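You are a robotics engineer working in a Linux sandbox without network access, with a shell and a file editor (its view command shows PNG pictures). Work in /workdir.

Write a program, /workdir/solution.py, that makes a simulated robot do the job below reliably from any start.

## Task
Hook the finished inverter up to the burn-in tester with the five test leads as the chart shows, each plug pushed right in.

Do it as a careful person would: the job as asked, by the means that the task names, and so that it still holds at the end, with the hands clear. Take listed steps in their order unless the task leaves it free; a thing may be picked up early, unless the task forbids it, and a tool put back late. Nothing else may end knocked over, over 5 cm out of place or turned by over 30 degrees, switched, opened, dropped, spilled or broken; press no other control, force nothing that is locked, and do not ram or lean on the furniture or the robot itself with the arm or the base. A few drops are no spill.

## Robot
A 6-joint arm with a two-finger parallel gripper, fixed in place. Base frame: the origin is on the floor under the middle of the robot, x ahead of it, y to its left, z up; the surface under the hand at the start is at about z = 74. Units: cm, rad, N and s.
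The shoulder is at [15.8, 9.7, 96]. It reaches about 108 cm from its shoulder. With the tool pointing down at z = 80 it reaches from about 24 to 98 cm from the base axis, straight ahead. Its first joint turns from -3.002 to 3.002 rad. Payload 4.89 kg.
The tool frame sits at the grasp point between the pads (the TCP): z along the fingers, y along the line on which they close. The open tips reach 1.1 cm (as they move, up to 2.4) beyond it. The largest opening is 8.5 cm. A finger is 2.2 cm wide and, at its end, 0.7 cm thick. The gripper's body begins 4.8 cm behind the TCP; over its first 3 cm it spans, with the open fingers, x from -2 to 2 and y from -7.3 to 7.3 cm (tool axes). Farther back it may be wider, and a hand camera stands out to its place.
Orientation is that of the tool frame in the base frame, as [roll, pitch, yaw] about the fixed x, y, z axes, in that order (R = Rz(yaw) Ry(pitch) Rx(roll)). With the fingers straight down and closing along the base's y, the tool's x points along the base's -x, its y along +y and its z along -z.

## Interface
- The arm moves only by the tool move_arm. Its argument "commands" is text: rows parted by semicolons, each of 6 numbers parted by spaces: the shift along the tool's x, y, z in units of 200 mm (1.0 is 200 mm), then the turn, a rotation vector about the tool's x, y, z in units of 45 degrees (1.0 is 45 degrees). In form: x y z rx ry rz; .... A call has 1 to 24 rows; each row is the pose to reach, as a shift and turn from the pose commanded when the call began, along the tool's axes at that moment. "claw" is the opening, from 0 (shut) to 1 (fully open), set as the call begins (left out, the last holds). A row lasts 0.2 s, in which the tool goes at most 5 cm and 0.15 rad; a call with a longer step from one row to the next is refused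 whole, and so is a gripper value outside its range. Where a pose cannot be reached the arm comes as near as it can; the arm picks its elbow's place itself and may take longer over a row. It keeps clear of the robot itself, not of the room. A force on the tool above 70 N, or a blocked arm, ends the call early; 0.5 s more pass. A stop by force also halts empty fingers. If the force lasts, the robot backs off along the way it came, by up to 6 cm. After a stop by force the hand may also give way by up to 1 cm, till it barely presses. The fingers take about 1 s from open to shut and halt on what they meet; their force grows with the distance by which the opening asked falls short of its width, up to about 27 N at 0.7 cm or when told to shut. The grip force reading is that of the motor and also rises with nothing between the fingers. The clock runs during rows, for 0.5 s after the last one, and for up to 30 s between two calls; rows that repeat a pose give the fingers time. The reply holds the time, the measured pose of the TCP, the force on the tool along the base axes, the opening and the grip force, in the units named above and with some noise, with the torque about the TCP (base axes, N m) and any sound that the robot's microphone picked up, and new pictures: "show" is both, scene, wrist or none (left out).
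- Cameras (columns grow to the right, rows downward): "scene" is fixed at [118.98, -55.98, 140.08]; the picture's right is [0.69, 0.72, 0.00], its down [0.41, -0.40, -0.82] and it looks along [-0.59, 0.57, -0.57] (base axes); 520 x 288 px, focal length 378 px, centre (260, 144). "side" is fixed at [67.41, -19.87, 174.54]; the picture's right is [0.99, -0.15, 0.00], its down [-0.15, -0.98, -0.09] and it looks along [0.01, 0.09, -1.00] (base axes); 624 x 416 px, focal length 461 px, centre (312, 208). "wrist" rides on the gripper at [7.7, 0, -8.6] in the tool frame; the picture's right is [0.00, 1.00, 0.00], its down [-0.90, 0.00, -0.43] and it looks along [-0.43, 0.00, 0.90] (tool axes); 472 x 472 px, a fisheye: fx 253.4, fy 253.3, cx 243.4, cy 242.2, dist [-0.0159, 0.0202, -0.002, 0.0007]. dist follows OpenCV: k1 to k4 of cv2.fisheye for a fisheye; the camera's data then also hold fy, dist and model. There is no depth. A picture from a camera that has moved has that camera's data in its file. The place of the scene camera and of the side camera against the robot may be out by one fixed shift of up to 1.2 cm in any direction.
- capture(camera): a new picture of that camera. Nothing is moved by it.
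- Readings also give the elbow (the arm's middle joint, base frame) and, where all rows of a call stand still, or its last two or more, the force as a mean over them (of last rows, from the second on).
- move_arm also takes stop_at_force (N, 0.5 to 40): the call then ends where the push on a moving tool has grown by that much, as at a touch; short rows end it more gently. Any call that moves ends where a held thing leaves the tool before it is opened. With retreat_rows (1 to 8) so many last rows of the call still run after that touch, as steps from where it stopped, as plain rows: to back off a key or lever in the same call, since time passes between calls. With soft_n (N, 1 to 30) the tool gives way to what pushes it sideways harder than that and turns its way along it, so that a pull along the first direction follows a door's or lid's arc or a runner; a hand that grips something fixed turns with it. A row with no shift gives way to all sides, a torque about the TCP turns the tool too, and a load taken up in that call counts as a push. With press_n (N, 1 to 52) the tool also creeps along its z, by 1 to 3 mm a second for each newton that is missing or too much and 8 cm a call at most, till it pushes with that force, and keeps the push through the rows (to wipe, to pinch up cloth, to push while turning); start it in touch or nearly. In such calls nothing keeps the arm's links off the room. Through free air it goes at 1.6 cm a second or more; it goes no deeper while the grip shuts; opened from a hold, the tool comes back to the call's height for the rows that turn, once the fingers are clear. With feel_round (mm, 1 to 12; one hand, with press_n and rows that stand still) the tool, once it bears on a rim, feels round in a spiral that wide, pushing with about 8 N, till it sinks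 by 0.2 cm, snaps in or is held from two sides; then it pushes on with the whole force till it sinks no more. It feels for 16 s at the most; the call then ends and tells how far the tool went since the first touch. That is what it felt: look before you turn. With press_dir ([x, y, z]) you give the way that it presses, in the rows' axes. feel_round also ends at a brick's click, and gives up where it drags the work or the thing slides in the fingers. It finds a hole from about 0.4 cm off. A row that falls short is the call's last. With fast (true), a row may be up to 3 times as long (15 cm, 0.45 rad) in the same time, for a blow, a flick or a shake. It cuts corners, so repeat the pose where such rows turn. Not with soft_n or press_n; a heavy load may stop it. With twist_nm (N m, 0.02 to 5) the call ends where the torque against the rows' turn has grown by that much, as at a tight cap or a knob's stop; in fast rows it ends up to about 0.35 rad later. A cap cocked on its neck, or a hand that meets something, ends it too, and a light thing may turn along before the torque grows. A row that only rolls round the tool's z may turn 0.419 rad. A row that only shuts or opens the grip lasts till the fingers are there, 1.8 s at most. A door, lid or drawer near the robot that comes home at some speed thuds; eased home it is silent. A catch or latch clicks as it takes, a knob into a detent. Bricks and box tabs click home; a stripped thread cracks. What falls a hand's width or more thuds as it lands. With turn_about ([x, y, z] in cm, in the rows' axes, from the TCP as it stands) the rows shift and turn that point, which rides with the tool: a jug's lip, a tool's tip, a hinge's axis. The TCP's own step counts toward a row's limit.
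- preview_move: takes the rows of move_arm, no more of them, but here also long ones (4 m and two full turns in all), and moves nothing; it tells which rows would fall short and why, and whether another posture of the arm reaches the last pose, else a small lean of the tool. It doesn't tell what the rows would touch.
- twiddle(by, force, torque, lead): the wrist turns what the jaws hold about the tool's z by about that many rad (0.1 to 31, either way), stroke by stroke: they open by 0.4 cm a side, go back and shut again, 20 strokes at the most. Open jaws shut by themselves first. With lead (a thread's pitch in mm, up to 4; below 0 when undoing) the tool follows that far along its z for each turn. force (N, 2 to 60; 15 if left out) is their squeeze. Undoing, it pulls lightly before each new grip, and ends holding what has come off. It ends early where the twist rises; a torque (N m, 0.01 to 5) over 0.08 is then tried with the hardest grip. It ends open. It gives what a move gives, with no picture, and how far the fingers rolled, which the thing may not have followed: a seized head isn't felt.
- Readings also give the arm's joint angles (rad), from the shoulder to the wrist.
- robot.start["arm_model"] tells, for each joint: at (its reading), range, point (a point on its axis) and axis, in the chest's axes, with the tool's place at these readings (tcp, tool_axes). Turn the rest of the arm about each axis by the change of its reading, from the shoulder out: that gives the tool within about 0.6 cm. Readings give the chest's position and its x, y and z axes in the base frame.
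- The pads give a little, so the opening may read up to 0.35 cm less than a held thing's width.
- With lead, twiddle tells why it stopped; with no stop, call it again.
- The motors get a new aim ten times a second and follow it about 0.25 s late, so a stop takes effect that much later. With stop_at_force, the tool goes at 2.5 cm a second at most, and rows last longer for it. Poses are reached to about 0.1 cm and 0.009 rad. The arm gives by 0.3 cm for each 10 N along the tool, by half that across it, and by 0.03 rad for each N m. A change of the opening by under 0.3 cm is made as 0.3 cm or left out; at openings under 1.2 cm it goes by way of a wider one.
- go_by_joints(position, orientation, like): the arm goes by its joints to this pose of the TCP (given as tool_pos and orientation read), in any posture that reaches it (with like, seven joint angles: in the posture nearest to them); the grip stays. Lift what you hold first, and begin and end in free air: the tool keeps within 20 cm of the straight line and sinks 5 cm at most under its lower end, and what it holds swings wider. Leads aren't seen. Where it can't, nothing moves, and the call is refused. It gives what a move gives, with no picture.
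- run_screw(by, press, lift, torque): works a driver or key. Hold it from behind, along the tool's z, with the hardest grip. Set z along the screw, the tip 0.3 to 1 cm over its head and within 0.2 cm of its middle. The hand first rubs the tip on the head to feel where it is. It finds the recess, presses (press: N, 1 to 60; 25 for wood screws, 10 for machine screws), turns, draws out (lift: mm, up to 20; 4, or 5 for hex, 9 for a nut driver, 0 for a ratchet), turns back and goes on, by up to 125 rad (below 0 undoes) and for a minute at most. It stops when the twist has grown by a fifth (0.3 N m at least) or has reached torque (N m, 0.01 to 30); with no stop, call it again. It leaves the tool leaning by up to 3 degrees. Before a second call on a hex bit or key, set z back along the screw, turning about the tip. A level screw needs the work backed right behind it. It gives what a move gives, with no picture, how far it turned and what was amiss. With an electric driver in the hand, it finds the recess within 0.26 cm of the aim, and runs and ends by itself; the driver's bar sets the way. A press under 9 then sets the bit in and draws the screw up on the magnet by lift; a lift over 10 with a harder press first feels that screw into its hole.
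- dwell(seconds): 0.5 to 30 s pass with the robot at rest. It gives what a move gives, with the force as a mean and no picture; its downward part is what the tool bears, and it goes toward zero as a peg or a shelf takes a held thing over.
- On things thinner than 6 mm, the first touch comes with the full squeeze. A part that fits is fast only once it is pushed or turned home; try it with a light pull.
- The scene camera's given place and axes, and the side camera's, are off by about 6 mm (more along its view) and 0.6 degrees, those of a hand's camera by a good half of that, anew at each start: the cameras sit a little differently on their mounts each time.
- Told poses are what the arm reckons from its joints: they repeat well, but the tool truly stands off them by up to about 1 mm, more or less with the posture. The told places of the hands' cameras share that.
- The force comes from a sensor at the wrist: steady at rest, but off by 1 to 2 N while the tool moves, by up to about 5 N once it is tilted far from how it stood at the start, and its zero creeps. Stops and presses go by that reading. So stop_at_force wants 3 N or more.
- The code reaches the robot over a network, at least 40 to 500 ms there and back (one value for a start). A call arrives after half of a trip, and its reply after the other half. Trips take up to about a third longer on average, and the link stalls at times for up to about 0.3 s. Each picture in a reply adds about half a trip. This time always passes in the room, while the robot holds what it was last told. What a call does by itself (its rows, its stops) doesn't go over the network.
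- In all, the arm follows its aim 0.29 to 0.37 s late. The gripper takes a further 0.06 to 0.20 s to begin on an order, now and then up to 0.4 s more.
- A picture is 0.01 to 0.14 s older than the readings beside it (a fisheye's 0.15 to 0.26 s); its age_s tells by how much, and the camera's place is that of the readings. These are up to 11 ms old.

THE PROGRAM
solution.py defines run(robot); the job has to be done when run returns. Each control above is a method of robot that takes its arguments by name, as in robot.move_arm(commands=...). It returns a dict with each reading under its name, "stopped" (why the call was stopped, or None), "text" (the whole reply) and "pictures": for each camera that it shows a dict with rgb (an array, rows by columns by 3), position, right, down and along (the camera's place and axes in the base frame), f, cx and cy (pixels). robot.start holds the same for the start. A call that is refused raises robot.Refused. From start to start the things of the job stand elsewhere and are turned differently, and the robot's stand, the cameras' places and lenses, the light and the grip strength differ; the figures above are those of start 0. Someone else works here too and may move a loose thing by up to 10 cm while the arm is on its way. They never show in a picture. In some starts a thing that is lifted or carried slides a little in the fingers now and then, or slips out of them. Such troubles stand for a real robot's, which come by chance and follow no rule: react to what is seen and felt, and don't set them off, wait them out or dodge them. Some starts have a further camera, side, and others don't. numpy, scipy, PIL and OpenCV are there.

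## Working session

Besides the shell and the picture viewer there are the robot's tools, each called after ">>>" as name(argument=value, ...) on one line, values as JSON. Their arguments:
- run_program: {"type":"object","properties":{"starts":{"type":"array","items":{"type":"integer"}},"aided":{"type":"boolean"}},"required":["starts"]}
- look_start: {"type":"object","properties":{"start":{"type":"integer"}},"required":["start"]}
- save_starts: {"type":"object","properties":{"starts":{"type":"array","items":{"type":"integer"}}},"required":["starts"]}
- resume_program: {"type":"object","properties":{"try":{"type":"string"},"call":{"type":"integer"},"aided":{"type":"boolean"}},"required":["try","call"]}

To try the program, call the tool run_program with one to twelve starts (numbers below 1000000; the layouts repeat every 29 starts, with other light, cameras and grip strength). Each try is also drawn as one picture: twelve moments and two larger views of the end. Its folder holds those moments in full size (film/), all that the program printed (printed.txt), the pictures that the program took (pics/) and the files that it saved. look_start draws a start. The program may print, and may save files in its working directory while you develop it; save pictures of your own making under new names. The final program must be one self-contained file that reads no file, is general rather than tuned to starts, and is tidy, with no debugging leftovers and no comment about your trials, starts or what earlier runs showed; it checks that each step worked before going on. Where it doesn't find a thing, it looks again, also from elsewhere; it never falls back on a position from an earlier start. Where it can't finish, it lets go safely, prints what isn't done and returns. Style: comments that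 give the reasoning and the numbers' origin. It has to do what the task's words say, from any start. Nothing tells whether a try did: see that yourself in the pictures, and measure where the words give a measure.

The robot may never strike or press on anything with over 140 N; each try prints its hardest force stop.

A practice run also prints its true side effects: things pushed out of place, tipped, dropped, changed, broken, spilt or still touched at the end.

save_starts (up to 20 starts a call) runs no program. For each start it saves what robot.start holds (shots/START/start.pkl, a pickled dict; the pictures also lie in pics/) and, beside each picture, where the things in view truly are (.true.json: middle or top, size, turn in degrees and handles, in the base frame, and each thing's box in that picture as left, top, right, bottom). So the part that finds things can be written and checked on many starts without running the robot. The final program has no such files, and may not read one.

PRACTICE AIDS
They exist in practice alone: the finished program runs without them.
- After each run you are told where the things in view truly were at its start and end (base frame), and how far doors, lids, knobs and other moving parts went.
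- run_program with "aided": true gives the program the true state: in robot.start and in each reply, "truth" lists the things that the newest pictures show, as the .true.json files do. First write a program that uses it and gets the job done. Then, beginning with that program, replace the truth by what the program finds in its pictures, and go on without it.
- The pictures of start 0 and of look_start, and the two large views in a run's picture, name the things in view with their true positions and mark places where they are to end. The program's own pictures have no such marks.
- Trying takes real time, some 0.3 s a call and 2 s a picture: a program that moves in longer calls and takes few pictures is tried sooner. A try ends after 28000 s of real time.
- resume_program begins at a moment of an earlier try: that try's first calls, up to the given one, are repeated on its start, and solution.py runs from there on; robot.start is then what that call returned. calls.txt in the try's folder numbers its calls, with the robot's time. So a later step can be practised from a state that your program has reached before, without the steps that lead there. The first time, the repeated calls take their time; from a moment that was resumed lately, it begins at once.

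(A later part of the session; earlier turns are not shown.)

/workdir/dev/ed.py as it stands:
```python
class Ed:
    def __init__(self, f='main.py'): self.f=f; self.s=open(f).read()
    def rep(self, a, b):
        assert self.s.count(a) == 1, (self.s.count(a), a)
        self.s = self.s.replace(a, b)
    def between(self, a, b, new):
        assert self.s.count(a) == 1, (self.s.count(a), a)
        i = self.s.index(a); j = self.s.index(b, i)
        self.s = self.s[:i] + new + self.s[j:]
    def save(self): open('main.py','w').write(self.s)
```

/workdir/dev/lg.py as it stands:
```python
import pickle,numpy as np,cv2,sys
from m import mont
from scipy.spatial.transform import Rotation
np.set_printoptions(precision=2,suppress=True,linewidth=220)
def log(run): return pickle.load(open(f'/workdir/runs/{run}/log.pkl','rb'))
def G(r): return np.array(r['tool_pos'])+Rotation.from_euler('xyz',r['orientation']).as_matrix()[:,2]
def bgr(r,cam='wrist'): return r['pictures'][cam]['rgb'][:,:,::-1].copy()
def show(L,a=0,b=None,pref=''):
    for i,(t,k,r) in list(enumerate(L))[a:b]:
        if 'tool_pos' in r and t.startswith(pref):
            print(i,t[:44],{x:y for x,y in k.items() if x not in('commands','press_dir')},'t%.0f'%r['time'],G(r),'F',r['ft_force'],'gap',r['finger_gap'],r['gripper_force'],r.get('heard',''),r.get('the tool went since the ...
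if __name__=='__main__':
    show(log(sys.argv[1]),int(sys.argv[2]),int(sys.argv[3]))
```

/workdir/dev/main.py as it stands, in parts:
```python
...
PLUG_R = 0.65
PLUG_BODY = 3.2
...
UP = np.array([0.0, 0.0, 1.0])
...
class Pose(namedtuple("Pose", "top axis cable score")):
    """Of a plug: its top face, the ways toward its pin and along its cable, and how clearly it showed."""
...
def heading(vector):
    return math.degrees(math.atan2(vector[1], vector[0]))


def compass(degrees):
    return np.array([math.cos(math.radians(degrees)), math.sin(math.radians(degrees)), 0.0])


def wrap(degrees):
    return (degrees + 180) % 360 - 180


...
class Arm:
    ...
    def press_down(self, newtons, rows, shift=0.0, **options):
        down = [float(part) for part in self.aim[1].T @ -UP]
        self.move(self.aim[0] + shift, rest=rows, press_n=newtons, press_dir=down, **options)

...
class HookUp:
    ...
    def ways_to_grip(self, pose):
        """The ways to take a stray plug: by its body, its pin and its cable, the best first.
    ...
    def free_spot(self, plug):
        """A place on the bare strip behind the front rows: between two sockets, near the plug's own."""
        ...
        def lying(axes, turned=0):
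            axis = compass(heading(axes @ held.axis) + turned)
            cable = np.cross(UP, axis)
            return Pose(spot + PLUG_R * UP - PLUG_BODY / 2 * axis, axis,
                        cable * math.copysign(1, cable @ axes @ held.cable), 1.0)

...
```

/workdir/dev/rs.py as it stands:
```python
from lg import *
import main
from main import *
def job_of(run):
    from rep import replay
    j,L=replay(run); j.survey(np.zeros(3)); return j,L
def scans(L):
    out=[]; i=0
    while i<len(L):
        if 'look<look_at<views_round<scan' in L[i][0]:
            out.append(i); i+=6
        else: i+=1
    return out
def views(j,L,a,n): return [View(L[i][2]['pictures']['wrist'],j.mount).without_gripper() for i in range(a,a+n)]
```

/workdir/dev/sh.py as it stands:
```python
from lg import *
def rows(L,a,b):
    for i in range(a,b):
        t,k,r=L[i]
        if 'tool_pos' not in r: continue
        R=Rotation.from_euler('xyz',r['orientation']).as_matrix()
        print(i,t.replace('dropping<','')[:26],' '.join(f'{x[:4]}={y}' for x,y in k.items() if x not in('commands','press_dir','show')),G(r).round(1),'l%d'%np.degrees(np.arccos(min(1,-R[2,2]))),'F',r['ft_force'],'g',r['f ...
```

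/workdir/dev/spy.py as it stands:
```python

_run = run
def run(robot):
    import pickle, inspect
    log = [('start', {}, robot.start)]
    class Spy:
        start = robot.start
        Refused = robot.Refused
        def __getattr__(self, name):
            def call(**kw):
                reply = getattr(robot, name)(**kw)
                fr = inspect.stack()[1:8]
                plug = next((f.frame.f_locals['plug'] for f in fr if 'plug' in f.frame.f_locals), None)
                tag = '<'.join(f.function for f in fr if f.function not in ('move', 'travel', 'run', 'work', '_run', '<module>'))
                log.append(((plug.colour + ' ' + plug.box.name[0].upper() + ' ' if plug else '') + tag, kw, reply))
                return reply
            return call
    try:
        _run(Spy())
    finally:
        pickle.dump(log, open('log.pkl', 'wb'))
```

>>> resume_program(try="033_start314", call=130)

```text
start 314: the program ran to its end; ended at 267 s after 3 calls; force stops 0; side effects: bt green tester plug is still touched; picture: runs/034_start314/film.png
truly, at the start (base frame, cm): red test lead middle [74.0, -4.7, 75.1]; red plug middle [53.5, -4.8, 76.9], turned 0.0 degrees; red plug middle [94.5, -4.8, 76.9], turned 180.0 degrees; black test lead middle [74.0, -1.9, 75.0]; black plug middle [50.9, -2.1, 76.9], turned 0.0 degrees; black plug middle [97.1, -2.1, 76.9], turned 180.0 degrees; brown test lead middle [74.0, 0.7, 75.1]; brown plug middle [53.5, 0.6, 76.9], turned 0.0 degrees; brown plug middle [94.5, 0.6, 76.9], turned 180.0 degrees; blue test lead middle [74.0, 3.5, 75.0]; blue plug middle [50.9, 3.3, 76.9], turned 0.0 degrees; blue plug middle [97.1, 3.3, 76.9], turned -180.0 degrees; green test lead middle [74.0, 6.1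, 75.1]; green plug middle [53.5, 6.0, 76.9], turned 0.0 degrees; green plug middle [94.5, 6.0, 76.9], turned 180.0 degrees
truly, at the end (base frame, cm): red test lead middle [74.0, -4.7, 75.1]; red plug middle [53.5, -4.8, 76.9], turned 0.0 degrees; red plug middle [94.5, -4.8, 76.9], turned 180.0 degrees; black test lead middle [74.0, -1.9, 75.0]; black plug middle [50.9, -2.1, 76.9], turned 0.0 degrees; black plug middle [97.1, -2.1, 76.9], turned 180.0 degrees; brown test lead middle [74.0, 0.7, 75.1]; brown plug middle [53.5, 0.6, 76.9], turned 0.0 degrees; brown plug middle [94.5, 0.6, 76.9], turned 180.0 degrees; blue test lead middle [74.0, 2.7, 75.0]; blue plug middle [50.9, 3.3, 76.9], turned -2.0 degrees; blue plug middle [97.1, 3.3, 76.9], turned 180.0 degrees; green test lead middle [77.5, 6.6, 76.8]; green plug middle [69.7, 13.6, 79.9], turned -70.0 degrees; green plug middle [79.5, 13.6, 79.9], turned -133.0 degrees; burn-in tester middle [87.5, 16.6, 76.6], turned 0.0 degrees
start [79.36 13.58 84.44] l0.1 [-0.3, 0.1, 0.9] [-0.04, -0.02, 0.0] 0.0  1: the force on the tool changed by as much as was aske
12 [79.34 13.5  84.39] l0.3 [-1.1, 0.4, 11.4] [-0.01, -0.01, 0.0] 0.0  
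20 [79.32 13.49 84.27] l0.1 [-0.1, -0.2, 20.5] [-0.01, -0.03, 0.0] 0.0  
30 [79.27 13.48 83.87] l0.3 [-0.1, -0.6, 29.8] [-0.04, -0.02, 0.01] 0.0 snap
```

>>> resume_program(try="033_start315", call=133)

```text
start 315: the program ran to its end; ended at 306 s after 3 calls; force stops 0; side effects: bt blue inverter plug is still touched; picture: runs/035_start315/film.png
truly, at the start (base frame, cm): red test lead middle [79.0, -9.7, 75.1]; red plug middle [58.5, -9.8, 76.9], turned 0.0 degrees; red plug middle [99.5, -9.8, 76.9], turned 180.0 degrees; black test lead middle [79.0, -7.0, 75.0]; black plug middle [55.9, -7.1, 76.9], turned 0.0 degrees; black plug middle [102.1, -7.1, 76.9], turned 180.0 degrees; brown test lead middle [79.0, -4.3, 75.1]; brown plug middle [58.5, -4.4, 76.9], turned 0.0 degrees; brown plug middle [99.5, -4.4, 76.9], turned 180.0 degrees; blue test lead middle [79.0, -1.6, 75.0]; blue plug middle [55.9, -1.7, 76.9], turned 0.0 degrees; blue plug middle [102.1, -1.7, 76.9], turned 180.0 degrees; green test lead middle [79.0, 1.1, 75.1]; green plug middle [58.5, 1.0, 76.9], turned 0.0 degrees; green plug middle [99.5, 1.0, 76.9], turned 180.0 degrees; finished inverter middle [65.5, 11.6, 76.6], turned 0.0 degrees
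truly, at the end (base frame, cm): red test lead middle [79.0, -9.7, 75.1]; red plug middle [58.5, -9.8, 76.9], turned 0.0 degrees; red plug middle [99.5, -9.8, 76.9], turned 180.0 degrees; black test lead middle [79.0, -7.0, 75.0]; black plug middle [55.9, -7.1, 76.9], turned 0.0 degrees; black plug middle [102.1, -7.1, 76.9], turned 180.0 degrees; brown test lead middle [79.0, -4.5, 75.1]; brown plug middle [58.5, -4.4, 76.9], turned 0.0 degrees; brown plug middle [99.5, -4.4, 76.9], turned 180.0 degrees; blue test lead middle [80.6, -1.1, 75.6]; blue plug middle [70.5, 8.6, 79.9], turned -100.0 degrees; blue plug middle [102.1, -1.8, 76.9], turned -173.0 degrees; green test lead middle [80.7, 1.1, 77.3]; green plug middle [74.7, 8.6, 79.9], turned -70.0 degrees; green plug middle [84.5, 8.6, 79.9], turned -161.0 degrees; finished inverter middle [65.5, 11.6, 76.6], turned 0.0 degrees
start [70.65  8.5  84.39] l0.3 [0.1, 0.9, 1.0] [-0.12, -0.04, 0.01] 0.0  1: the force on the tool changed by as much as was aske
12 [70.64  8.48 84.37] l0.2 [-0.4, 1.9, 13.1] [-0.08, 0.0, 0.0] 0.0  
20 [70.66  8.47 84.3 ] l0.2 [-1.2, 1.6, 19.3] [-0.09, 0.03, 0.0] 0.0  
30 [70.6   8.56 83.87] l0.2 [-1.3, 1.6, 29.4] [-0.13, 0.01, 0.01] 0.0 snap
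```

```bash
cd /workdir/dev; python -c "
from sh import *
import glob,os
for p in sorted(glob.glob('/workdir/runs/033*/log.pkl')):
    run=os.path.basename(os.path.dirname(p)); L=log(run)
    for i,(t,k,r) in enumerate(L):
        if k.get('feel_round') or 'rock_in' in t and k.get('press_n'):
            a,b=G(L[i-1][2]),G(r); R=Rotation.from_euler('xyz',r['orientation']).as_matrix()
            tag='ROCK' if 'rock_in' in t else 'feel%d'%k['feel_round']
            if tag=='ROCK' or not r['stopped'] or a[2]-b[2]<0.6 and a[2]>82.7 or 'rock_in' in L[i+1][0]: print(run[-3:],i,t[:7],tag,'l%d'%np.degrees(np.arccos(min(1,-R[2,2]))),'%.2f>%.2f'%(a[2],b[2]),'lat %.2f'%np.hypot(*(b-a)[:2]),(r['stopped'] or '-')[18:32],r.get('heard',''))
"
```

```text
228 24 green I feel4 l0 83.49>83.27 lat 0.09  
228 28 green I feel8 l0 83.25>83.03 lat 0.56  
228 216 brown T feel4 l19 83.16>83.09 lat 0.07  
228 220 brown T feel8 l20 83.06>83.02 lat 0.69  
228 327 black I feel4 l48 83.65>83.15 lat 0.25  
228 331 black I feel8 l48 83.14>83.05 lat 0.61  
314 214 brown T feel4 l21 83.10>82.51 lat 0.43  it sank and b 
314 218 brown T ROCK l29 82.17>81.93 lat 0.02  
314 293 red T p feel4 l21 83.67>83.11 lat 0.44  it sank and b 
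314 297 red T p ROCK l27 82.96>82.73 lat 0.00  
314 301 red T p ROCK l34 83.39>83.03 lat 0.07  
314 305 red T p ROCK l20 83.09>83.09 lat 0.01  
314 309 red T p ROCK l41 83.12>83.11 lat 0.05  
314 313 red T p ROCK l13 83.05>83.04 lat 0.01  
314 317 red T p feel8 l19 83.61>83.54 lat 0.62  
315 193 black T feel4 l21 83.16>82.59 lat 0.45  it sank and b 
315 197 black T ROCK l28 82.32>82.08 lat 0.01  
316 37 green T feel4 l19 83.23>83.06 lat 0.05  
316 41 green T feel8 l20 83.05>82.69 lat 0.58  
316 167 black T feel4 l19 83.73>83.12 lat 0.44  
316 171 black T feel8 l20 83.07>81.87 lat 0.59  
316 249 red I p feel4 l1 83.08>82.55 lat 0.51  it sank and b 
316 253 red I p ROCK l8 82.39>81.69 lat 0.03  
317 24 green I feel4 l0 82.89>82.87 lat 0.05  
317 28 green I feel8 l0 82.86>82.86 lat 0.65  
317 251 red T p feel4 l19 83.41>83.27 lat 0.07  
317 255 red T p feel8 l20 83.26>83.10 lat 0.64  
318 38 green T feel4 l19 83.01>83.00 lat 0.03  
318 42 green T feel8 l19 82.97>82.97 lat 0.61  
318 244 black T feel4 l47 83.68>83.24 lat 0.46  
318 248 black T feel8 l46 83.24>82.68 lat 0.60  
318 322 red I p feel4 l0 83.60>83.37 lat 0.08  
318 326 red I p feel8 l0 83.37>83.19 lat 0.59  
```

```bash
cd /workdir/dev; python - <<'E'
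from ed import Ed
e=Ed()
e.rep('''        """Presses with rising forces until a snap is heard; one big step would end in a blow as the plug gives."""
        for newtons in forces:
            if not self.snapped:
                self.press_down(newtons, 9)
''','''        """Presses with rising forces until a snap is heard; one big step would end in a blow as the plug gives.

        The arm bends under load and would shove the plug sideways, which jams the pin, so the hand yields.
        """
        for newtons in forces:
            if not self.snapped:
                self.press_down(newtons, 9, soft_n=1)
''')
e.rep('''            plug.home = self.arm.snapped or abs(self.arm.place[2] - seated[2]) < 0.4
''','''            # One that was home already makes no sound; one that has yet to snap stands 0.5 cm proud.
            plug.home = self.arm.snapped or -0.4 < self.arm.place[2] - seated[2] < 0.2
''')
e.save()
E
python -c "
from sh import *
import glob,os
zs=[]
for p in sorted(glob.glob('/workdir/runs/0[13][239]*/log.pkl')):
    L=log(os.path.basename(os.path.dirname(p)))
    z=[G(r)[2] for t,k,r in L if t.split(' ')[-1].startswith('look<sight_in')]
    if z: zs.append(np.mean(z)-8.3)
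print(np.sort(zs))
L=log('033_start318')
idx=[i for i,(t,k,r) in enumerate(L) if t.startswith('red I') and not 'look_at' in t and 'views_r' not in t]
for i in idx[-42:-14]:
    t,k,r=L[i]; R=Rotation.from_euler('xyz',r['orientation']).as_matrix()
    print(i,t[6:30],G(r).round(1),'yaw %d'%np.degrees(np.arctan2(-R[1,0],-R[0,0])),'z',R[:,2].round(2),r['finger_gap'])
"
```

```text
[79.02 79.09 79.12 79.13 79.13 79.16 79.16 79.18 79.19 79.19 79.19 79.21 79.23 79.23 79.29 79.31 79.32 79.33 79.39 79.48 79.52]
394 let_go<connect_lead [59.7 18.1 81.8] yaw -19 z [ 0. -0. -1.] 2.93
395 let_go<connect_lead [59.7 18.1 87.5] yaw -19 z [ 0. -0. -1.] 2.96
408 dropping<pick_up<connect [58.7 19.2 87.5] yaw 0 z [-0.34  0.01 -0.94] 2.96
409 lower_to<pick_up<connect [58.6 19.2 80.9] yaw 0 z [-0.34  0.01 -0.94] 2.96
410 dropping<lower_to<pick_u [58.6 19.2 81. ] yaw 0 z [-0.34  0.01 -0.94] 2.96
411 shut_on<shutting<pick_up [58.6 19.2 81. ] yaw 0 z [-0.34  0.01 -0.94] 1.27
412 dropping<pick_up<connect [58.6 19.1 87.5] yaw 0 z [-0.34  0.01 -0.94] 1.27
413 dropping<rise_to<lay_asi [58.7 19.1 87.5] yaw 0 z [-0.34  0.01 -0.94] 1.27
414 dropping<lay_aside<conne [59.8 18.2 87.5] yaw -19 z [ 0. -0. -1.] 1.27
415 let_go<connect_lead [59.8 18.1 81.6] yaw -20 z [-0. -0. -1.] 1.27
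416 let_go<connect_lead [59.8 18.1 81.6] yaw -20 z [-0. -0. -1.] 2.93
417 let_go<connect_lead [59.8 18.1 87.6] yaw -20 z [ 0. -0. -1.] 2.93
430 dropping<pick_up<connect [58.8 18.9 87.4] yaw -2 z [-0.35  0.01 -0.94] 2.93
431 lower_to<pick_up<connect [58.8 18.9 80.9] yaw -2 z [-0.35  0.01 -0.94] 2.96
432 dropping<lower_to<pick_u [58.8 18.9 81. ] yaw -2 z [-0.34  0.01 -0.94] 2.93
433 shut_on<shutting<pick_up [58.8 18.9 81. ] yaw -2 z [-0.34  0.01 -0.94] 1.27
434 dropping<pick_up<connect [58.8 19.  87.6] yaw -2 z [-0.34  0.01 -0.94] 1.27
435 dropping<rise_to<lay_asi [58.8 19.  87.6] yaw -2 z [-0.34  0.01 -0.94] 1.27
436 dropping<lay_aside<conne [59.7 18.1 87.4] yaw -19 z [ 0. -0. -1.] 1.27
437 let_go<connect_lead [59.7 18.  81.6] yaw -19 z [ 0. -0. -1.] 1.27
438 let_go<connect_lead [59.7 18.  81.6] yaw -19 z [ 0. -0. -1.] 2.93
439 let_go<connect_lead [59.7 18.  87.5] yaw -19 z [ 0. -0. -1.] 2.93
452 dropping<pick_up<connect [58.8 18.9 87.6] yaw -2 z [-0.34  0.02 -0.94] 2.93
453 lower_to<pick_up<connect [58.8 18.8 80.9] yaw -2 z [-0.34  0.02 -0.94] 2.93
454 dropping<lower_to<pick_u [58.7 18.9 81. ] yaw -2 z [-0.34  0.02 -0.94] 2.93
455 shut_on<shutting<pick_up [58.7 18.9 81. ] yaw -2 z [-0.34  0.02 -0.94] 1.27
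456 dropping<pick_up<connect [58.8 19.  87.5] yaw -2 z [-0.34  0.02 -0.94] 1.27
457 dropping<rise_to<lay_asi [58.8 19.  87.5] yaw -2 z [-0.34  0.02 -0.94] 1.27
```

```bash
cd /workdir/dev; cat > t19.py <<'E'
from rs import *
j,L=job_of('033_start318')
for c,ends in j.leads.items():
    for p in ends: p.home=True; p.tries=1
p=j.leads['red'][0]; p.home=False; p.tries=5
print(j.centre)
for spot in (j.free_spot(p),):
  print('spot',spot)
  for side in (1,-1):
    out=[]
    for h in range(0,360,10):
        ax=compass(h); pose=Pose(spot+PLUG_R*UP-1.6*ax,ax,side*np.cross(UP,ax),1.0)
        w=j.ways_to_grip(pose)[0]
        out.append('%d:%s'%(h,''.join(str(min(9,int(d))) for d in w.drawbacks)))
    print(side,' '.join(out))
E
python t19.py
```

```text
[75.94 15.19 79.2 ]
spot [59.19 18.34 79.2 ]
1 0:0000 10:0000 20:0000 30:0000 40:0000 50:0000 60:0000 70:0010 80:0000 90:0000 100:0000 110:0010 120:0001 130:0001 140:0001 150:0010 160:0001 170:0001 180:0010 190:0001 200:0001 210:0001 220:0001 230:0001 240:0010 250:0010 260:0010 270:0010 280:0010 290:0010 300:0010 310:0000 320:0000 330:0000 340:0000 350:0000
-1 0:0000 10:0000 20:0000 30:0000 40:0000 50:0000 60:0000 70:0010 80:0000 90:0000 100:0000 110:0010 120:0001 130:0001 140:0001 150:0010 160:0001 170:0001 180:0001 190:0010 200:0001 210:0001 220:0001 230:0001 240:0010 250:0010 260:0010 270:0010 280:0010 290:0010 300:0010 310:0000 320:0000 330:0000 340:0000 350:0000
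```

```bash
cd /workdir/dev; cat > t20.py <<'E'
import glob,re,numpy as np
out={}
for p in sorted(glob.glob('/workdir/runs/0*/printed.txt')):
    if int(p.split('/')[-2][:3])<14: continue
    ls=open(p).read().split('\n'); first={}
    for i,l in enumerate(ls[:-1]):
        m=re.match(r"The (\w+) lead's plug for the (\w+): (.*)",l); f=re.match(r' found \[(.*?)\] tilt (\d+) pin (-?\d+)',ls[i+1])
        if m and f:
            k='slid' if ls[i-1].startswith('FORCED SLIDE') and ('slid' in m[3] or 'hole' in m[3]) else 'awk' if 'awkward' in m[3] else None
            if k: v=np.array(f[1].split(),float); out.setdefault(k,[]).append('%s%s(%.0f,%.1f,p%s%s)'%(m[1][:3],m[2][0].upper(),v[0],v[1],f[3],'' if abs(v[2]-80.1)<0.5 else ',z%.0f'%v[2]))
for k,v in out.items(): print(k,len(v),' '.join(v))
E
python t20.py
```

```text
awk 70 broT(85,8.9,p-16) blaT(79,9.2,p-45) blaT(79,8.0,p-37) bluT(80,7.8,p-1) greI(65,8.4,p55) redT(74,7.6,p160) redT(76,11.7,p146) redT(74,8.3,p148) redT(74,7.4,p152) bluI(62,8.5,p-167) redI(48,8.0,p-140) redT(79,7.2,p-33) bluT(83,7.5,p-163) bluT(82,8.6,p177) bluT(82,8.0,p-176) bluT(83,7.8,p-166) bluT(81,8.8,p177) bluT(82,7.8,p-175) broI(54,8.5,p-121) broI(53,6.9,p-178) bluT(83,8.6,p-168) bluT(81,8.8,p177) bluT(82,8.0,p-173) bluT(83,7.4,p-168) bluT(81,8.8,p175) bluT(82,8.1,p-175) broT(87,0.7,p152) broT(82,8.2,p158) broT(85,4.9,p-31) broT(83,7.7,p-21) bluT(77,8.8,p-163) bluI(62,8.3,p-178) bluI(60,10.2,p-165) broT(85,8.5,p-11) broT(83,8.6,p-15) broT(83,8.4,p-20) bluT(77,9.0,p-159) blaI(54,8.4,p-174) greI(58,8.5,p-153) bluI(58,8.0,p110) bluI(59,8.1,p-166) blaT(74,10.2,p-6,z82) bluT(76,8.6,p22) broT(84,8.3,p-28) bluT(78,8.8,p129) broT(85,8.2,p-46) bluI(59,8.4,p-155) blaT(77,9.8,p127) blaT(78,7.3,p66) blaT(79,6.1,p-101) greI(60,10.3,p-6) greI(58,8.3,p2) bluI(58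,8.4,p-154) greT(77,8.4,p10) bluI(58,8.5,p-164) blaI(54,8.5,p165) greT(78,8.7,p1) greT(77,8.5,p7) broT(86,6.7,p-26) redT(60,9.1,p80) redT(56,7.9,p101,z81) redT(53,11.4,p-97) redT(57,10.8,p-87) redT(58,8.4,p-34) redT(59,8.6,p156) redI(54,8.9,p-178) redI(52,9.1,p179) redI(53,9.0,p177) redI(53,9.0,p177) redI(53,9.1,p177)
slid 55 bluI(58,8.2,p-151) blaI(56,8.6,p-141) broT(82,8.4,p-27) bluT(86,8.4,p-163) greI(62,8.7,p-159) bluI(56,8.0,p-12) greT(80,8.3,p-148) bluI(58,9.0,p-152) greT(79,8.0,p-147) blaI(52,6.9,p-118) bluT(76,9.9,p-175) redI(51,9.1,p5) broT(84,7.8,p-36) greT(77,10.2,p-140) bluI(70,8.7,p146,z75) greT(75,9.3,p-128) bluI(62,9.7,p-34) greT(79,8.3,p-5) broT(84,7.5,p-36) redI(51,8.0,p-155) redI(59,7.5,p178) blaT(77,10.7,p127) broT(84,7.8,p-36) blaT(78,10.7,p130) greT(77,10.0,p-137) bluI(57,9.7,p-11) greI(61,10.2,p-148) blaI(55,10.2,p5) blaT(80,10.7,p-4) bluT(75,10.0,p-174) redI(52,6.7,p-145) blaT(77,11.1,p121) redT(56,10.6,p20,z82) bluI(58,11.0,p12) redI(52,7.5,p-146) greT(79,8.3,p-1) blaT(77,11.2,p160) broI(61,10.8,p-166) bluI(57,10.0,p-1) broT(84,7.2,p-35) greI(57,7.6,p-132) broT(84,8.2,p-35) blaI(60,10.5,p175) blaI(55,8.1,p10) redT(61,14.3,p62,z78) bluI(59,9.5,p-19) redT(57,10.5,p35,z82) greT(79,8.4,p-5) blaT(56,12.2,p-140) greI(58,9.3,p-11) bluI(58,10.7,p0) redT(58,11.1,p159) greT(79,8.7,p1) blaT(55,11.3,p-170,z81) redI(52,7.0,p-141)
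```

```bash
cd /workdir/dev; python - <<'E'
from ed import Ed
e=Ed()
e.between('''        def lying(axes, turned=0):''','''        yaws = [yaw for yaw in range(-180, 180, 20)''','''        def lying(toward, side):
            axis = compass(toward)
            return Pose(spot + PLUG_R * UP - PLUG_BODY / 2 * axis, axis, side * np.cross(UP, axis), 1.0)

        def landing(axes):      # the pin's heading, to 10 degrees, and the side that the cable is on
            return round(heading(axes @ held.axis), -1), np.sign(np.cross(axes @ held.axis, axes @ held.cable)[2])

        @functools.lru_cache(maxsize=None)
        def awkward(toward, side):
            return any(self.ways_to_grip(lying(toward, side))[0].drawbacks[:3])

        def cost(axes):     # in degrees that the cable is off; with each try a good grip counts for more
            toward, side = landing(axes)
            risks = sum(awkward(wrap(toward + turned), side) for turned in range(-30, 31, 10))
            return abs(wrap(heading(lying(toward, side).cable) - wanted)) + 15 * (plug.tries + 1) * risks

''')
e.rep("(lying(axes).tip - axes @ held.tip)","(lying(*landing(axes)).tip - axes @ held.tip)")
e.rep("It may turn by 25 degrees as it settles.","It may turn by 30 degrees as it settles.")
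e.rep("import contextlib\n","import contextlib\nimport functools\n")
e.save()
E
grep -n "def lay_aside" -A 36 main.py
```

```text
1129:    def lay_aside(self, plug):
1130-        """Carries the plug over a free spot and turns it so that it will lie well for the next grip.
1131-
1132-        It may turn by 30 degrees as it settles. One that is held upright is tilted to the side where it is to fall.
1133-        """
1134-        held, spot = self.arm.held, self.free_spot(plug)
1135-        wanted = self.cable_heading(plug) + 20 * (plug.tries % 3 - 1)       # a little different each time
1136-
1137-        def lying(toward, side):
1138-            axis = compass(toward)
1139-            return Pose(spot + PLUG_R * UP - PLUG_BODY / 2 * axis, axis, side * np.cross(UP, axis), 1.0)
1140-
1141-        def landing(axes):      # the pin's heading, to 10 degrees, and the side that the cable is on
1142-            return round(heading(axes @ held.axis), -1), np.sign(np.cross(axes @ held.axis, axes @ held.cable)[2])
1143-
1144-        @functools.lru_cache(maxsize=None)
1145-        def awkward(toward, side):
1146-            return any(self.ways_to_grip(lying(toward, side))[0].drawbacks[:3])
1147-
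1148-        def cost(axes):     # in degrees that the cable is off; with each try a good grip counts for more
1149-            toward, side = landing(axes)
1150-            risks = sum(awkward(wrap(toward + turned), side) for turned in range(-30, 31, 10))
1151-            return abs(wrap(heading(lying(toward, side).cable) - wanted)) + 15 * (plug.tries + 1) * risks
1152-
1153-        yaws = [yaw for yaw in range(-180, 180, 20) if abs(wrist_roll(spot, yaw)) < 150]
1154-        axes = min((within_reach(spot, hand_axes(yaw, tilt, yaw + 90))
1155-                    for yaw in yaws for tilt in ((-25, 25) if abs(held.lean) < 35 else (0,))), key=cost)
1156-        self.arm.rise_to(self.carry_z)
1157-        self.arm.travel([*(lying(*landing(axes)).tip - axes @ held.tip)[:2], self.carry_z], axes)
1158-
1159-    def let_go(self):
1160-        """Opens the hand safely: what it holds is first set down."""
1161-        if self.arm.holds_something():
1162-            self.arm.move([*self.arm.place[:2], self.panel_z - BOX_HEIGHT], stop_at_force=4)
1163-        self.arm.move(claw=CLAW)
1164-        self.arm.move([*self.arm.place[:2], max(self.arm.place[2], self.carry_z)])
1165-
```

```bash
cd /workdir/dev; cat main.py spy.py > ../solution.py; python -c "import main"
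```

```text
(no output)
```

>>> run_program(starts=[314,315,317,318,319,320,321,322])

```text
start 314: the program ran to its end; ended at 320 s after 160 calls; force stops 0; side effects: none; picture: runs/036_start314/film.png
truly, at the start (base frame, cm): red test lead middle [74.0, -4.7, 75.1]; red plug middle [53.5, -4.8, 76.9], turned 0.0 degrees; red plug middle [94.5, -4.8, 76.9], turned 180.0 degrees; black test lead middle [74.0, -1.9, 75.0]; black plug middle [50.9, -2.1, 76.9], turned 0.0 degrees; black plug middle [97.1, -2.1, 76.9], turned 180.0 degrees; brown test lead middle [74.0, 0.7, 75.1]; brown plug middle [53.5, 0.6, 76.9], turned 0.0 degrees; brown plug middle [94.5, 0.6, 76.9], turned 180.0 degrees; blue test lead middle [74.0, 3.5, 75.0]; blue plug middle [50.9, 3.3, 76.9], turned 0.0 degrees; blue plug middle [97.1, 3.3, 76.9], turned -180.0 degrees; green test lead middle [74.0, 6.1, 75.1]; green plug middle [53.5, 6.0, 76.9], turned 0.0 degrees; green plug middle [94.5, 6.0, 76.9], turned 180.0 degrees
truly, at the end (base frame, cm): red test lead middle [65.8, 8.9, 77.5]; red plug middle [52.9, 13.6, 80.0], turned -74.0 degrees; red plug middle [79.5, 19.8, 79.9], turned -145.0 degrees; black test lead middle [72.5, 7.5, 77.6]; black plug middle [57.1, 13.6, 79.9], turned -57.0 degrees; black plug middle [84.8, 19.8, 79.9], turned -145.0 degrees; brown test lead middle [75.8, 6.0, 76.9]; brown plug middle [61.3, 13.6, 80.0], turned -69.0 degrees; brown plug middle [90.2, 13.6, 79.9], turned -109.0 degrees; blue test lead middle [71.4, 4.0, 76.7]; blue plug middle [65.5, 13.6, 79.9], turned -74.0 degrees; blue plug middle [84.8, 13.6, 79.9], turned -106.0 degrees; green test lead middle [74.4, 4.9, 76.4]; green plug middle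 [69.7, 13.6, 79.9], turned -73.0 degrees; green plug middle [79.5, 13.6, 80.0], turned -107.0 degrees; burn-in tester middle [87.5, 16.6, 76.6], turned 0.0 degrees
All five leads are plugged in.

start 315: the program ran to its end; ended at 419 s after 183 calls; force stops 0; side effects: none; picture: runs/036_start315/film.png
truly, at the start (base frame, cm): red test lead middle [79.0, -9.7, 75.1]; red plug middle [58.5, -9.8, 76.9], turned 0.0 degrees; red plug middle [99.5, -9.8, 76.9], turned 180.0 degrees; black test lead middle [79.0, -7.0, 75.0]; black plug middle [55.9, -7.1, 76.9], turned 0.0 degrees; black plug middle [102.1, -7.1, 76.9], turned 180.0 degrees; brown test lead middle [79.0, -4.3, 75.1]; brown plug middle [58.5, -4.4, 76.9], turned 0.0 degrees; brown plug middle [99.5, -4.4, 76.9], turned 180.0 degrees; blue test lead middle [79.0, -1.6, 75.0]; blue plug middle [55.9, -1.7, 76.9], turned 0.0 degrees; blue plug middle [102.1, -1.7, 76.9], turned 180.0 degrees; green test lead middle [79.0, 1.1, 75.1]; green plug middle [58.5, 1.0, 76.9], turned 0.0 degrees; green plug middle [99.5, 1.0, 76.9], turned 180.0 degrees; finished inverter middle [65.5, 11.6, 76.6], turned 0.0 degrees
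truly, at the end (base frame, cm): red test lead middle [70.8, 3.9, 77.5]; red plug middle [57.9, 8.6, 79.9], turned -72.0 degrees; red plug middle [84.5, 14.8, 79.9], turned -145.0 degrees; black test lead middle [78.0, 2.7, 77.6]; black plug middle [62.1, 8.6, 79.9], turned -54.0 degrees; black plug middle [89.8, 14.8, 79.9], turned -141.0 degrees; brown test lead middle [80.7, 0.8, 77.0]; brown plug middle [66.3, 8.6, 79.9], turned -67.0 degrees; brown plug middle [95.2, 8.6, 79.9], turned -110.0 degrees; blue test lead middle [77.0, -1.4, 76.6]; blue plug middle [70.5, 8.6, 79.9], turned -75.0 degrees; blue plug middle [89.8, 8.6, 79.9], turned -107.0 degrees; green test lead middle [79.3, -0.1, 76.4]; green plug middle [74.7, 8.6, 79.9], turned -74.0 degrees; green plug middle [84.5, 8.6, 79.9], turned -106.0 degrees; burn-in tester middle [92.5, 11.6, 76.6], turned 0.0 degrees
All five leads are plugged in.

start 317: the program ran to its end; ended at 390 s after 159 calls; force stops 0; side effects: none; picture: runs/036_start317/film.png
truly, at the start (base frame, cm): red test lead middle [79.0, -14.7, 75.1]; red plug middle [58.5, -14.8, 76.9], turned 0.0 degrees; red plug middle [99.5, -14.8, 76.9], turned 180.0 degrees; black test lead middle [79.0, -12.0, 75.0]; black plug middle [55.9, -12.1, 76.9], turned 0.0 degrees; black plug middle [102.1, -12.1, 76.9], turned 180.0 degrees; brown test lead middle [79.0, -9.3, 75.1]; brown plug middle [58.5, -9.4, 76.9], turned 0.0 degrees; brown plug middle [99.5, -9.4, 76.9], turned 180.0 degrees; blue test lead middle [79.0, -6.6, 75.0]; blue plug middle [55.9, -6.7, 76.9], turned 0.0 degrees; blue plug middle [102.1, -6.7, 76.9], turned 180.0 degrees; green test lead middle [79.0, -3.9, 75.1]; green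 plug middle [58.5, -4.0, 76.9], turned 0.0 degrees; green plug middle [99.5, -4.0, 76.9], turned 180.0 degrees
truly, at the end (base frame, cm): red test lead middle [70.8, -1.1, 77.5]; red plug middle [57.9, 3.6, 79.9], turned -72.0 degrees; red plug middle [84.5, 9.8, 79.9], turned -145.0 degrees; black test lead middle [77.6, -2.5, 77.6]; black plug middle [62.1, 3.6, 79.9], turned -57.0 degrees; black plug middle [89.8, 9.8, 79.9], turned -143.0 degrees; brown test lead middle [80.8, -4.1, 76.9]; brown plug middle [66.3, 3.6, 79.9], turned -69.0 degrees; brown plug middle [95.2, 3.6, 79.9], turned -108.0 degrees; blue test lead middle [76.4, -6.0, 76.7]; blue plug middle [70.5, 3.6, 79.9], turned -74.0 degrees; blue plug middle [89.8, 3.6, 79.9], turned -107.0 degrees; green test lead middle [79.3, -5.0, 76.4]; green plug middle [74.7, 3.6, 79.9], turned -74.0 degrees; green plug middle [84.5, 3.6, 79.9], turned -107.0 degrees; burn-in tester middle [92.5, 6.6, 76.6], turned 0.0 degrees
All five leads are plugged in.

start 318: the program ran to its end; ended at 382 s after 188 calls; force stops 0; side effects: none; picture: runs/036_start318/film.png
truly, at the start (base frame, cm): red test lead middle [74.0, -4.7, 75.1]; red plug middle [53.5, -4.8, 76.9], turned 0.0 degrees; red plug middle [94.5, -4.8, 76.9], turned 180.0 degrees; black test lead middle [74.0, -1.9, 75.0]; black plug middle [50.9, -2.1, 76.9], turned 0.0 degrees; black plug middle [97.1, -2.1, 76.9], turned 180.0 degrees; brown test lead middle [74.0, 0.7, 75.1]; brown plug middle [53.5, 0.6, 76.9], turned 0.0 degrees; brown plug middle [94.5, 0.6, 76.9], turned 180.0 degrees; blue test lead middle [74.0, 3.5, 75.0]; blue plug middle [50.9, 3.3, 76.9], turned 0.0 degrees; blue plug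 middle [97.1, 3.3, 76.9], turned -180.0 degrees; green test lead middle [74.0, 6.1, 75.1]; green plug middle [53.5, 6.0, 76.9], turned 0.0 degrees; green plug middle [94.5, 6.0, 76.9], turned 180.0 degrees; light switch rocker middle [50.0, 43.4, 119.3], turned to 7.0 degrees (shut -7.0, open 7.0)
truly, at the end (base frame, cm): red test lead middle [65.8, 8.7, 78.0]; red plug middle [52.9, 13.6, 79.9], turned -69.0 degrees; red plug middle [79.5, 19.8, 79.9], turned -145.0 degrees; black test lead middle [72.6, 7.6, 77.6]; black plug middle [57.1, 13.6, 79.9], turned -60.0 degrees; black plug middle [84.8, 19.8, 79.9], turned -143.0 degrees; brown test lead middle [75.9, 6.0, 76.8]; brown plug middle [61.3, 13.6, 79.9], turned -68.0 degrees; brown plug middle [90.2, 13.6, 79.9], turned -110.0 degrees; blue test lead middle [72.4, 3.3, 76.9]; blue plug middle [65.5, 13.6, 79.9], turned -72.0 degrees; blue plug middle [84.8, 13.6, 79.9], turned -109.0 degrees; green test lead middle [75.0, 6.6, 77.1]; green plug middle [69.7, 13.6, 79.9], turned -16.0 degrees; green plug middle [79.5, 13.6, 79.9], turned -108.0 degrees; burn-in tester middle [87.5, 16.6, 76.6], turned 0.0 degrees
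truly, parts that move: light switch rocker turns from -7 (shut) to 7 (open) degrees: 7 at the start, 7 to 7 on the way, 7 at the end
The green lead's plug for the inverter: it has slid in the fingers.
All five leads are plugged in.

start 319: the program ran to its end; ended at 582 s after 276 calls; force stops 0; side effects: none; picture: runs/036_start319/film.png
truly, at the start (base frame, cm): red test lead middle [69.0, -14.7, 75.1]; red plug middle [48.5, -14.8, 76.9], turned 0.0 degrees; red plug middle [89.5, -14.8, 76.9], turned 180.0 degrees; black test lead middle [69.0, -11.9, 75.0]; black plug middle [45.9, -12.1, 76.9], turned 0.0 degrees; black plug middle [92.1, -12.1, 76.9], turned 180.0 degrees; brown test lead middle [69.0, -9.3, 75.1]; brown plug middle [48.5, -9.4, 76.9], turned 0.0 degrees; brown plug middle [89.5, -9.4, 76.9], turned 180.0 degrees; blue test lead middle [69.0, -6.5, 75.0]; blue plug middle [45.9, -6.7, 76.9], turned 0.0 degrees; blue plug middle [92.1, -6.7, 76.9], turned -180.0 degrees; green test lead middle [69.0, -3.9, 75.1]; green plug middle [48.5, -4.0, 76.9], turned 0.0 degrees; green plug middle [89.5, -4.0, 76.9], turned 180.0 degrees
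truly, at the end (base frame, cm): red test lead middle [60.8, -1.2, 77.7]; red plug middle [47.9, 3.6, 79.9], turned -74.0 degrees; red plug middle [74.5, 9.8, 79.9], turned -144.0 degrees; black test lead middle [68.6, -1.2, 78.0]; black plug middle [52.1, 3.6, 79.9], turned -61.0 degrees; black plug middle [79.8, 9.8, 79.9], turned -160.0 degrees; brown test lead middle [70.9, -4.0, 76.8]; brown plug middle [56.3, 3.6, 79.9], turned -68.0 degrees; brown plug middle [85.2, 3.6, 79.9], turned -109.0 degrees; blue test lead middle [68.3, -6.9, 76.7]; blue plug middle [60.5, 3.6, 79.9], turned -74.0 degrees; blue plug middle [79.8, 3.6, 79.9], turned -123.0 degrees; green test lead middle [69.4, -4.9, 76.3]; green plug middle [64.7, 3.6, 79.9], turned -66.0 degrees; green plug middle [74.5, 3.6, 79.9], turned -106.0 degrees; burn-in tester middle [82.5, 6.6, 76.6], turned 0.0 degrees
The black lead's plug for the tester: it has slid in the fingers.
The black lead's plug for the tester: the arm was stopped on its way: stopped in row 2: the held thing left the tool; the commanded pose is now the measured one.
The black lead's plug for the tester: the fingers could not get hold of it.
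The black lead's plug for the tester: it is held awkwardly and is first laid on its box.
All five leads are plugged in.

start 320: the program ran to its end; ended at 319 s after 162 calls; force stops 0; side effects: none; picture: runs/036_start320/film.png
truly, at the start (base frame, cm): red test lead middle [69.0, -19.7, 75.1]; red plug middle [48.5, -19.8, 76.9], turned 0.0 degrees; red plug middle [89.5, -19.8, 76.9], turned 180.0 degrees; black test lead middle [69.0, -16.9, 75.0]; black plug middle [45.9, -17.1, 76.9], turned 0.0 degrees; black plug middle [92.1, -17.1, 76.9], turned 180.0 degrees; brown test lead middle [69.0, -14.3, 75.1]; brown plug middle [48.5, -14.4, 76.9], turned 0.0 degrees; brown plug middle [89.5, -14.4, 76.9], turned 180.0 degrees; blue test lead middle [69.0, -11.5, 75.0]; blue plug middle [45.9, -11.7, 76.9], turned 0.0 degrees; blue plug middle [92.1, -11.7, 76.9], turned -180.0 degrees; green test lead middle [69.0, -8.9, 75.1]; green plug middle [48.5, -9.0, 76.9], turned 0.0 degrees; green plug middle [89.5, -9.0, 76.9], turned 180.0 degrees; finished inverter middle [55.5, 1.6, 76.6], turned 0.0 degrees
truly, at the end (base frame, cm): red test lead middle [60.9, -6.1, 77.5]; red plug middle [47.9, -1.4, 79.9], turned -71.0 degrees; red plug middle [74.5, 4.8, 79.9], turned -145.0 degrees; black test lead middle [67.8, -7.2, 77.6]; black plug middle [52.1, -1.4, 79.9], turned -56.0 degrees; black plug middle [79.8, 4.8, 79.9], turned -148.0 degrees; brown test lead middle [70.8, -9.0, 76.9]; brown plug middle [56.3, -1.4, 79.9], turned -69.0 degrees; brown plug middle [85.2, -1.4, 79.9], turned -109.0 degrees; blue test lead middle [67.5, -11.7, 76.8]; blue plug middle [60.5, -1.4, 79.9], turned -74.0 degrees; blue plug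 middle [79.8, -1.4, 79.9], turned -107.0 degrees; green test lead middle [69.3, -10.1, 76.4]; green plug middle [64.7, -1.4, 79.9], turned -74.0 degrees; green plug middle [74.5, -1.4, 79.9], turned -107.0 degrees; burn-in tester middle [82.5, 1.6, 76.6], turned 0.0 degrees
All five leads are plugged in.

start 321: the program ran to its end; ended at 1143 s after 488 calls; force stops 0; side effects: none; picture: runs/036_start321/film.png
truly, at the start (base frame, cm): red test lead middle [79.0, -4.7, 75.1]; red plug middle [58.5, -4.8, 76.9], turned 0.0 degrees; red plug middle [99.5, -4.8, 76.9], turned 180.0 degrees; black test lead middle [79.0, -2.0, 75.0]; black plug middle [55.9, -2.1, 76.9], turned 0.0 degrees; black plug middle [102.1, -2.1, 76.9], turned 180.0 degrees; brown test lead middle [79.0, 0.7, 75.1]; brown plug middle [58.5, 0.6, 76.9], turned 0.0 degrees; brown plug middle [99.5, 0.6, 76.9], turned 180.0 degrees; blue test lead middle [79.0, 3.4, 75.0]; blue plug middle [55.9, 3.3, 76.9], turned 0.0 degrees; blue plug middle [102.1, 3.3, 76.9], turned 180.0 degrees; green test lead middle [79.0, 6.1, 75.1]; green plug middle [58.5, 6.0, 76.9], turned 0.0 degrees; green plug middle [99.5, 6.0, 76.9], turned 180.0 degrees; finished inverter middle [65.5, 16.6, 76.6], turned 0.0 degrees
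truly, at the end (base frame, cm): red test lead middle [71.0, 8.6, 78.5]; red plug middle [57.9, 13.6, 79.9], turned -71.0 degrees; red plug middle [84.5, 19.8, 79.9], turned -145.0 degrees; black test lead middle [77.4, 10.1, 79.6]; black plug middle [62.1, 13.6, 79.9], turned -23.0 degrees; black plug middle [89.8, 19.8, 79.9], turned -138.0 degrees; brown test lead middle [78.9, 6.4, 77.4]; brown plug middle [66.3, 13.6, 79.9], turned -70.0 degrees; brown plug middle [95.2, 13.6, 79.9], turned -161.0 degrees; blue test lead middle [78.8, 3.0, 76.5]; blue plug middle [70.5, 13.6, 80.0], turned -81.0 degrees; blue plug middle [89.8, 13.6, 79.9], turned -108.0 degrees; green test lead middle [79.2, 4.9, 76.4]; green plug middle [74.7, 13.6, 79.9], turned -81.0 degrees; green plug middle [84.5, 13.6, 79.9], turned -102.0 degrees; burn-in tester middle [92.5, 16.6, 76.6], turned 0.0 degrees
The brown lead's plug for the tester: the pin did not find the hole.
The black lead's plug for the inverter: the pin did not find the hole.
The black lead's plug for the inverter: it does not sit in its socket.
The black lead's plug for the inverter: it is held awkwardly and is first laid on its box.
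The black lead's plug for the inverter: the fingers could not get hold of it.
The black lead's plug for the inverter: it is held awkwardly and is first laid on its box.
The black lead's plug for the inverter: it gave way in the fingers.
All five leads are plugged in.

start 322: the program ran to its end; ended at 389 s after 162 calls; force stops 0; side effects: none; picture: runs/036_start322/film.png
truly, at the start (base frame, cm): red test lead middle [74.0, -14.7, 75.1]; red plug middle [53.5, -14.8, 76.9], turned 0.0 degrees; red plug middle [94.5, -14.8, 76.9], turned 180.0 degrees; black test lead middle [74.0, -11.9, 75.0]; black plug middle [50.9, -12.1, 76.9], turned 0.0 degrees; black plug middle [97.1, -12.1, 76.9], turned 180.0 degrees; brown test lead middle [74.0, -9.3, 75.1]; brown plug middle [53.5, -9.4, 76.9], turned 0.0 degrees; brown plug middle [94.5, -9.4, 76.9], turned 180.0 degrees; blue test lead middle [74.0, -6.5, 75.0]; blue plug middle [50.9, -6.7, 76.9], turned 0.0 degrees; blue plug middle [97.1, -6.7, 76.9], turned -180.0 degrees; green test lead middle [74.0, -3.9, 75.1]; green plug middle [53.5, -4.0, 76.9], turned 0.0 degrees; green plug middle [94.5, -4.0, 76.9], turned 180.0 degrees; finished inverter middle [60.5, 6.6, 76.6], turned 0.0 degrees
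truly, at the end (base frame, cm): red test lead middle [65.8, -1.1, 77.5]; red plug middle [52.9, 3.6, 79.9], turned -72.0 degrees; red plug middle [79.5, 9.8, 79.9], turned -145.0 degrees; black test lead middle [72.7, -2.4, 77.6]; black plug middle [57.1, 3.6, 79.9], turned -57.0 degrees; black plug middle [84.8, 9.8, 79.9], turned -143.0 degrees; brown test lead middle [75.9, -4.0, 77.0]; brown plug middle [61.3, 3.6, 79.9], turned -68.0 degrees; brown plug middle [90.2, 3.6, 80.0], turned -106.0 degrees; blue test lead middle [71.8, -6.3, 76.8]; blue plug middle [65.5, 3.6, 79.9], turned -73.0 degrees; blue plug middle [84.8, 3.6, 79.9], turned -108.0 degrees; green test lead middle [74.3, -5.1, 76.4]; green plug middle [69.7, 3.6, 79.9], turned -73.0 degrees; green plug middle [79.5, 3.6, 79.9], turned -107.0 degrees; burn-in tester middle [87.5, 6.6, 76.6], turned 0.0 degrees
All five leads are plugged in.
```

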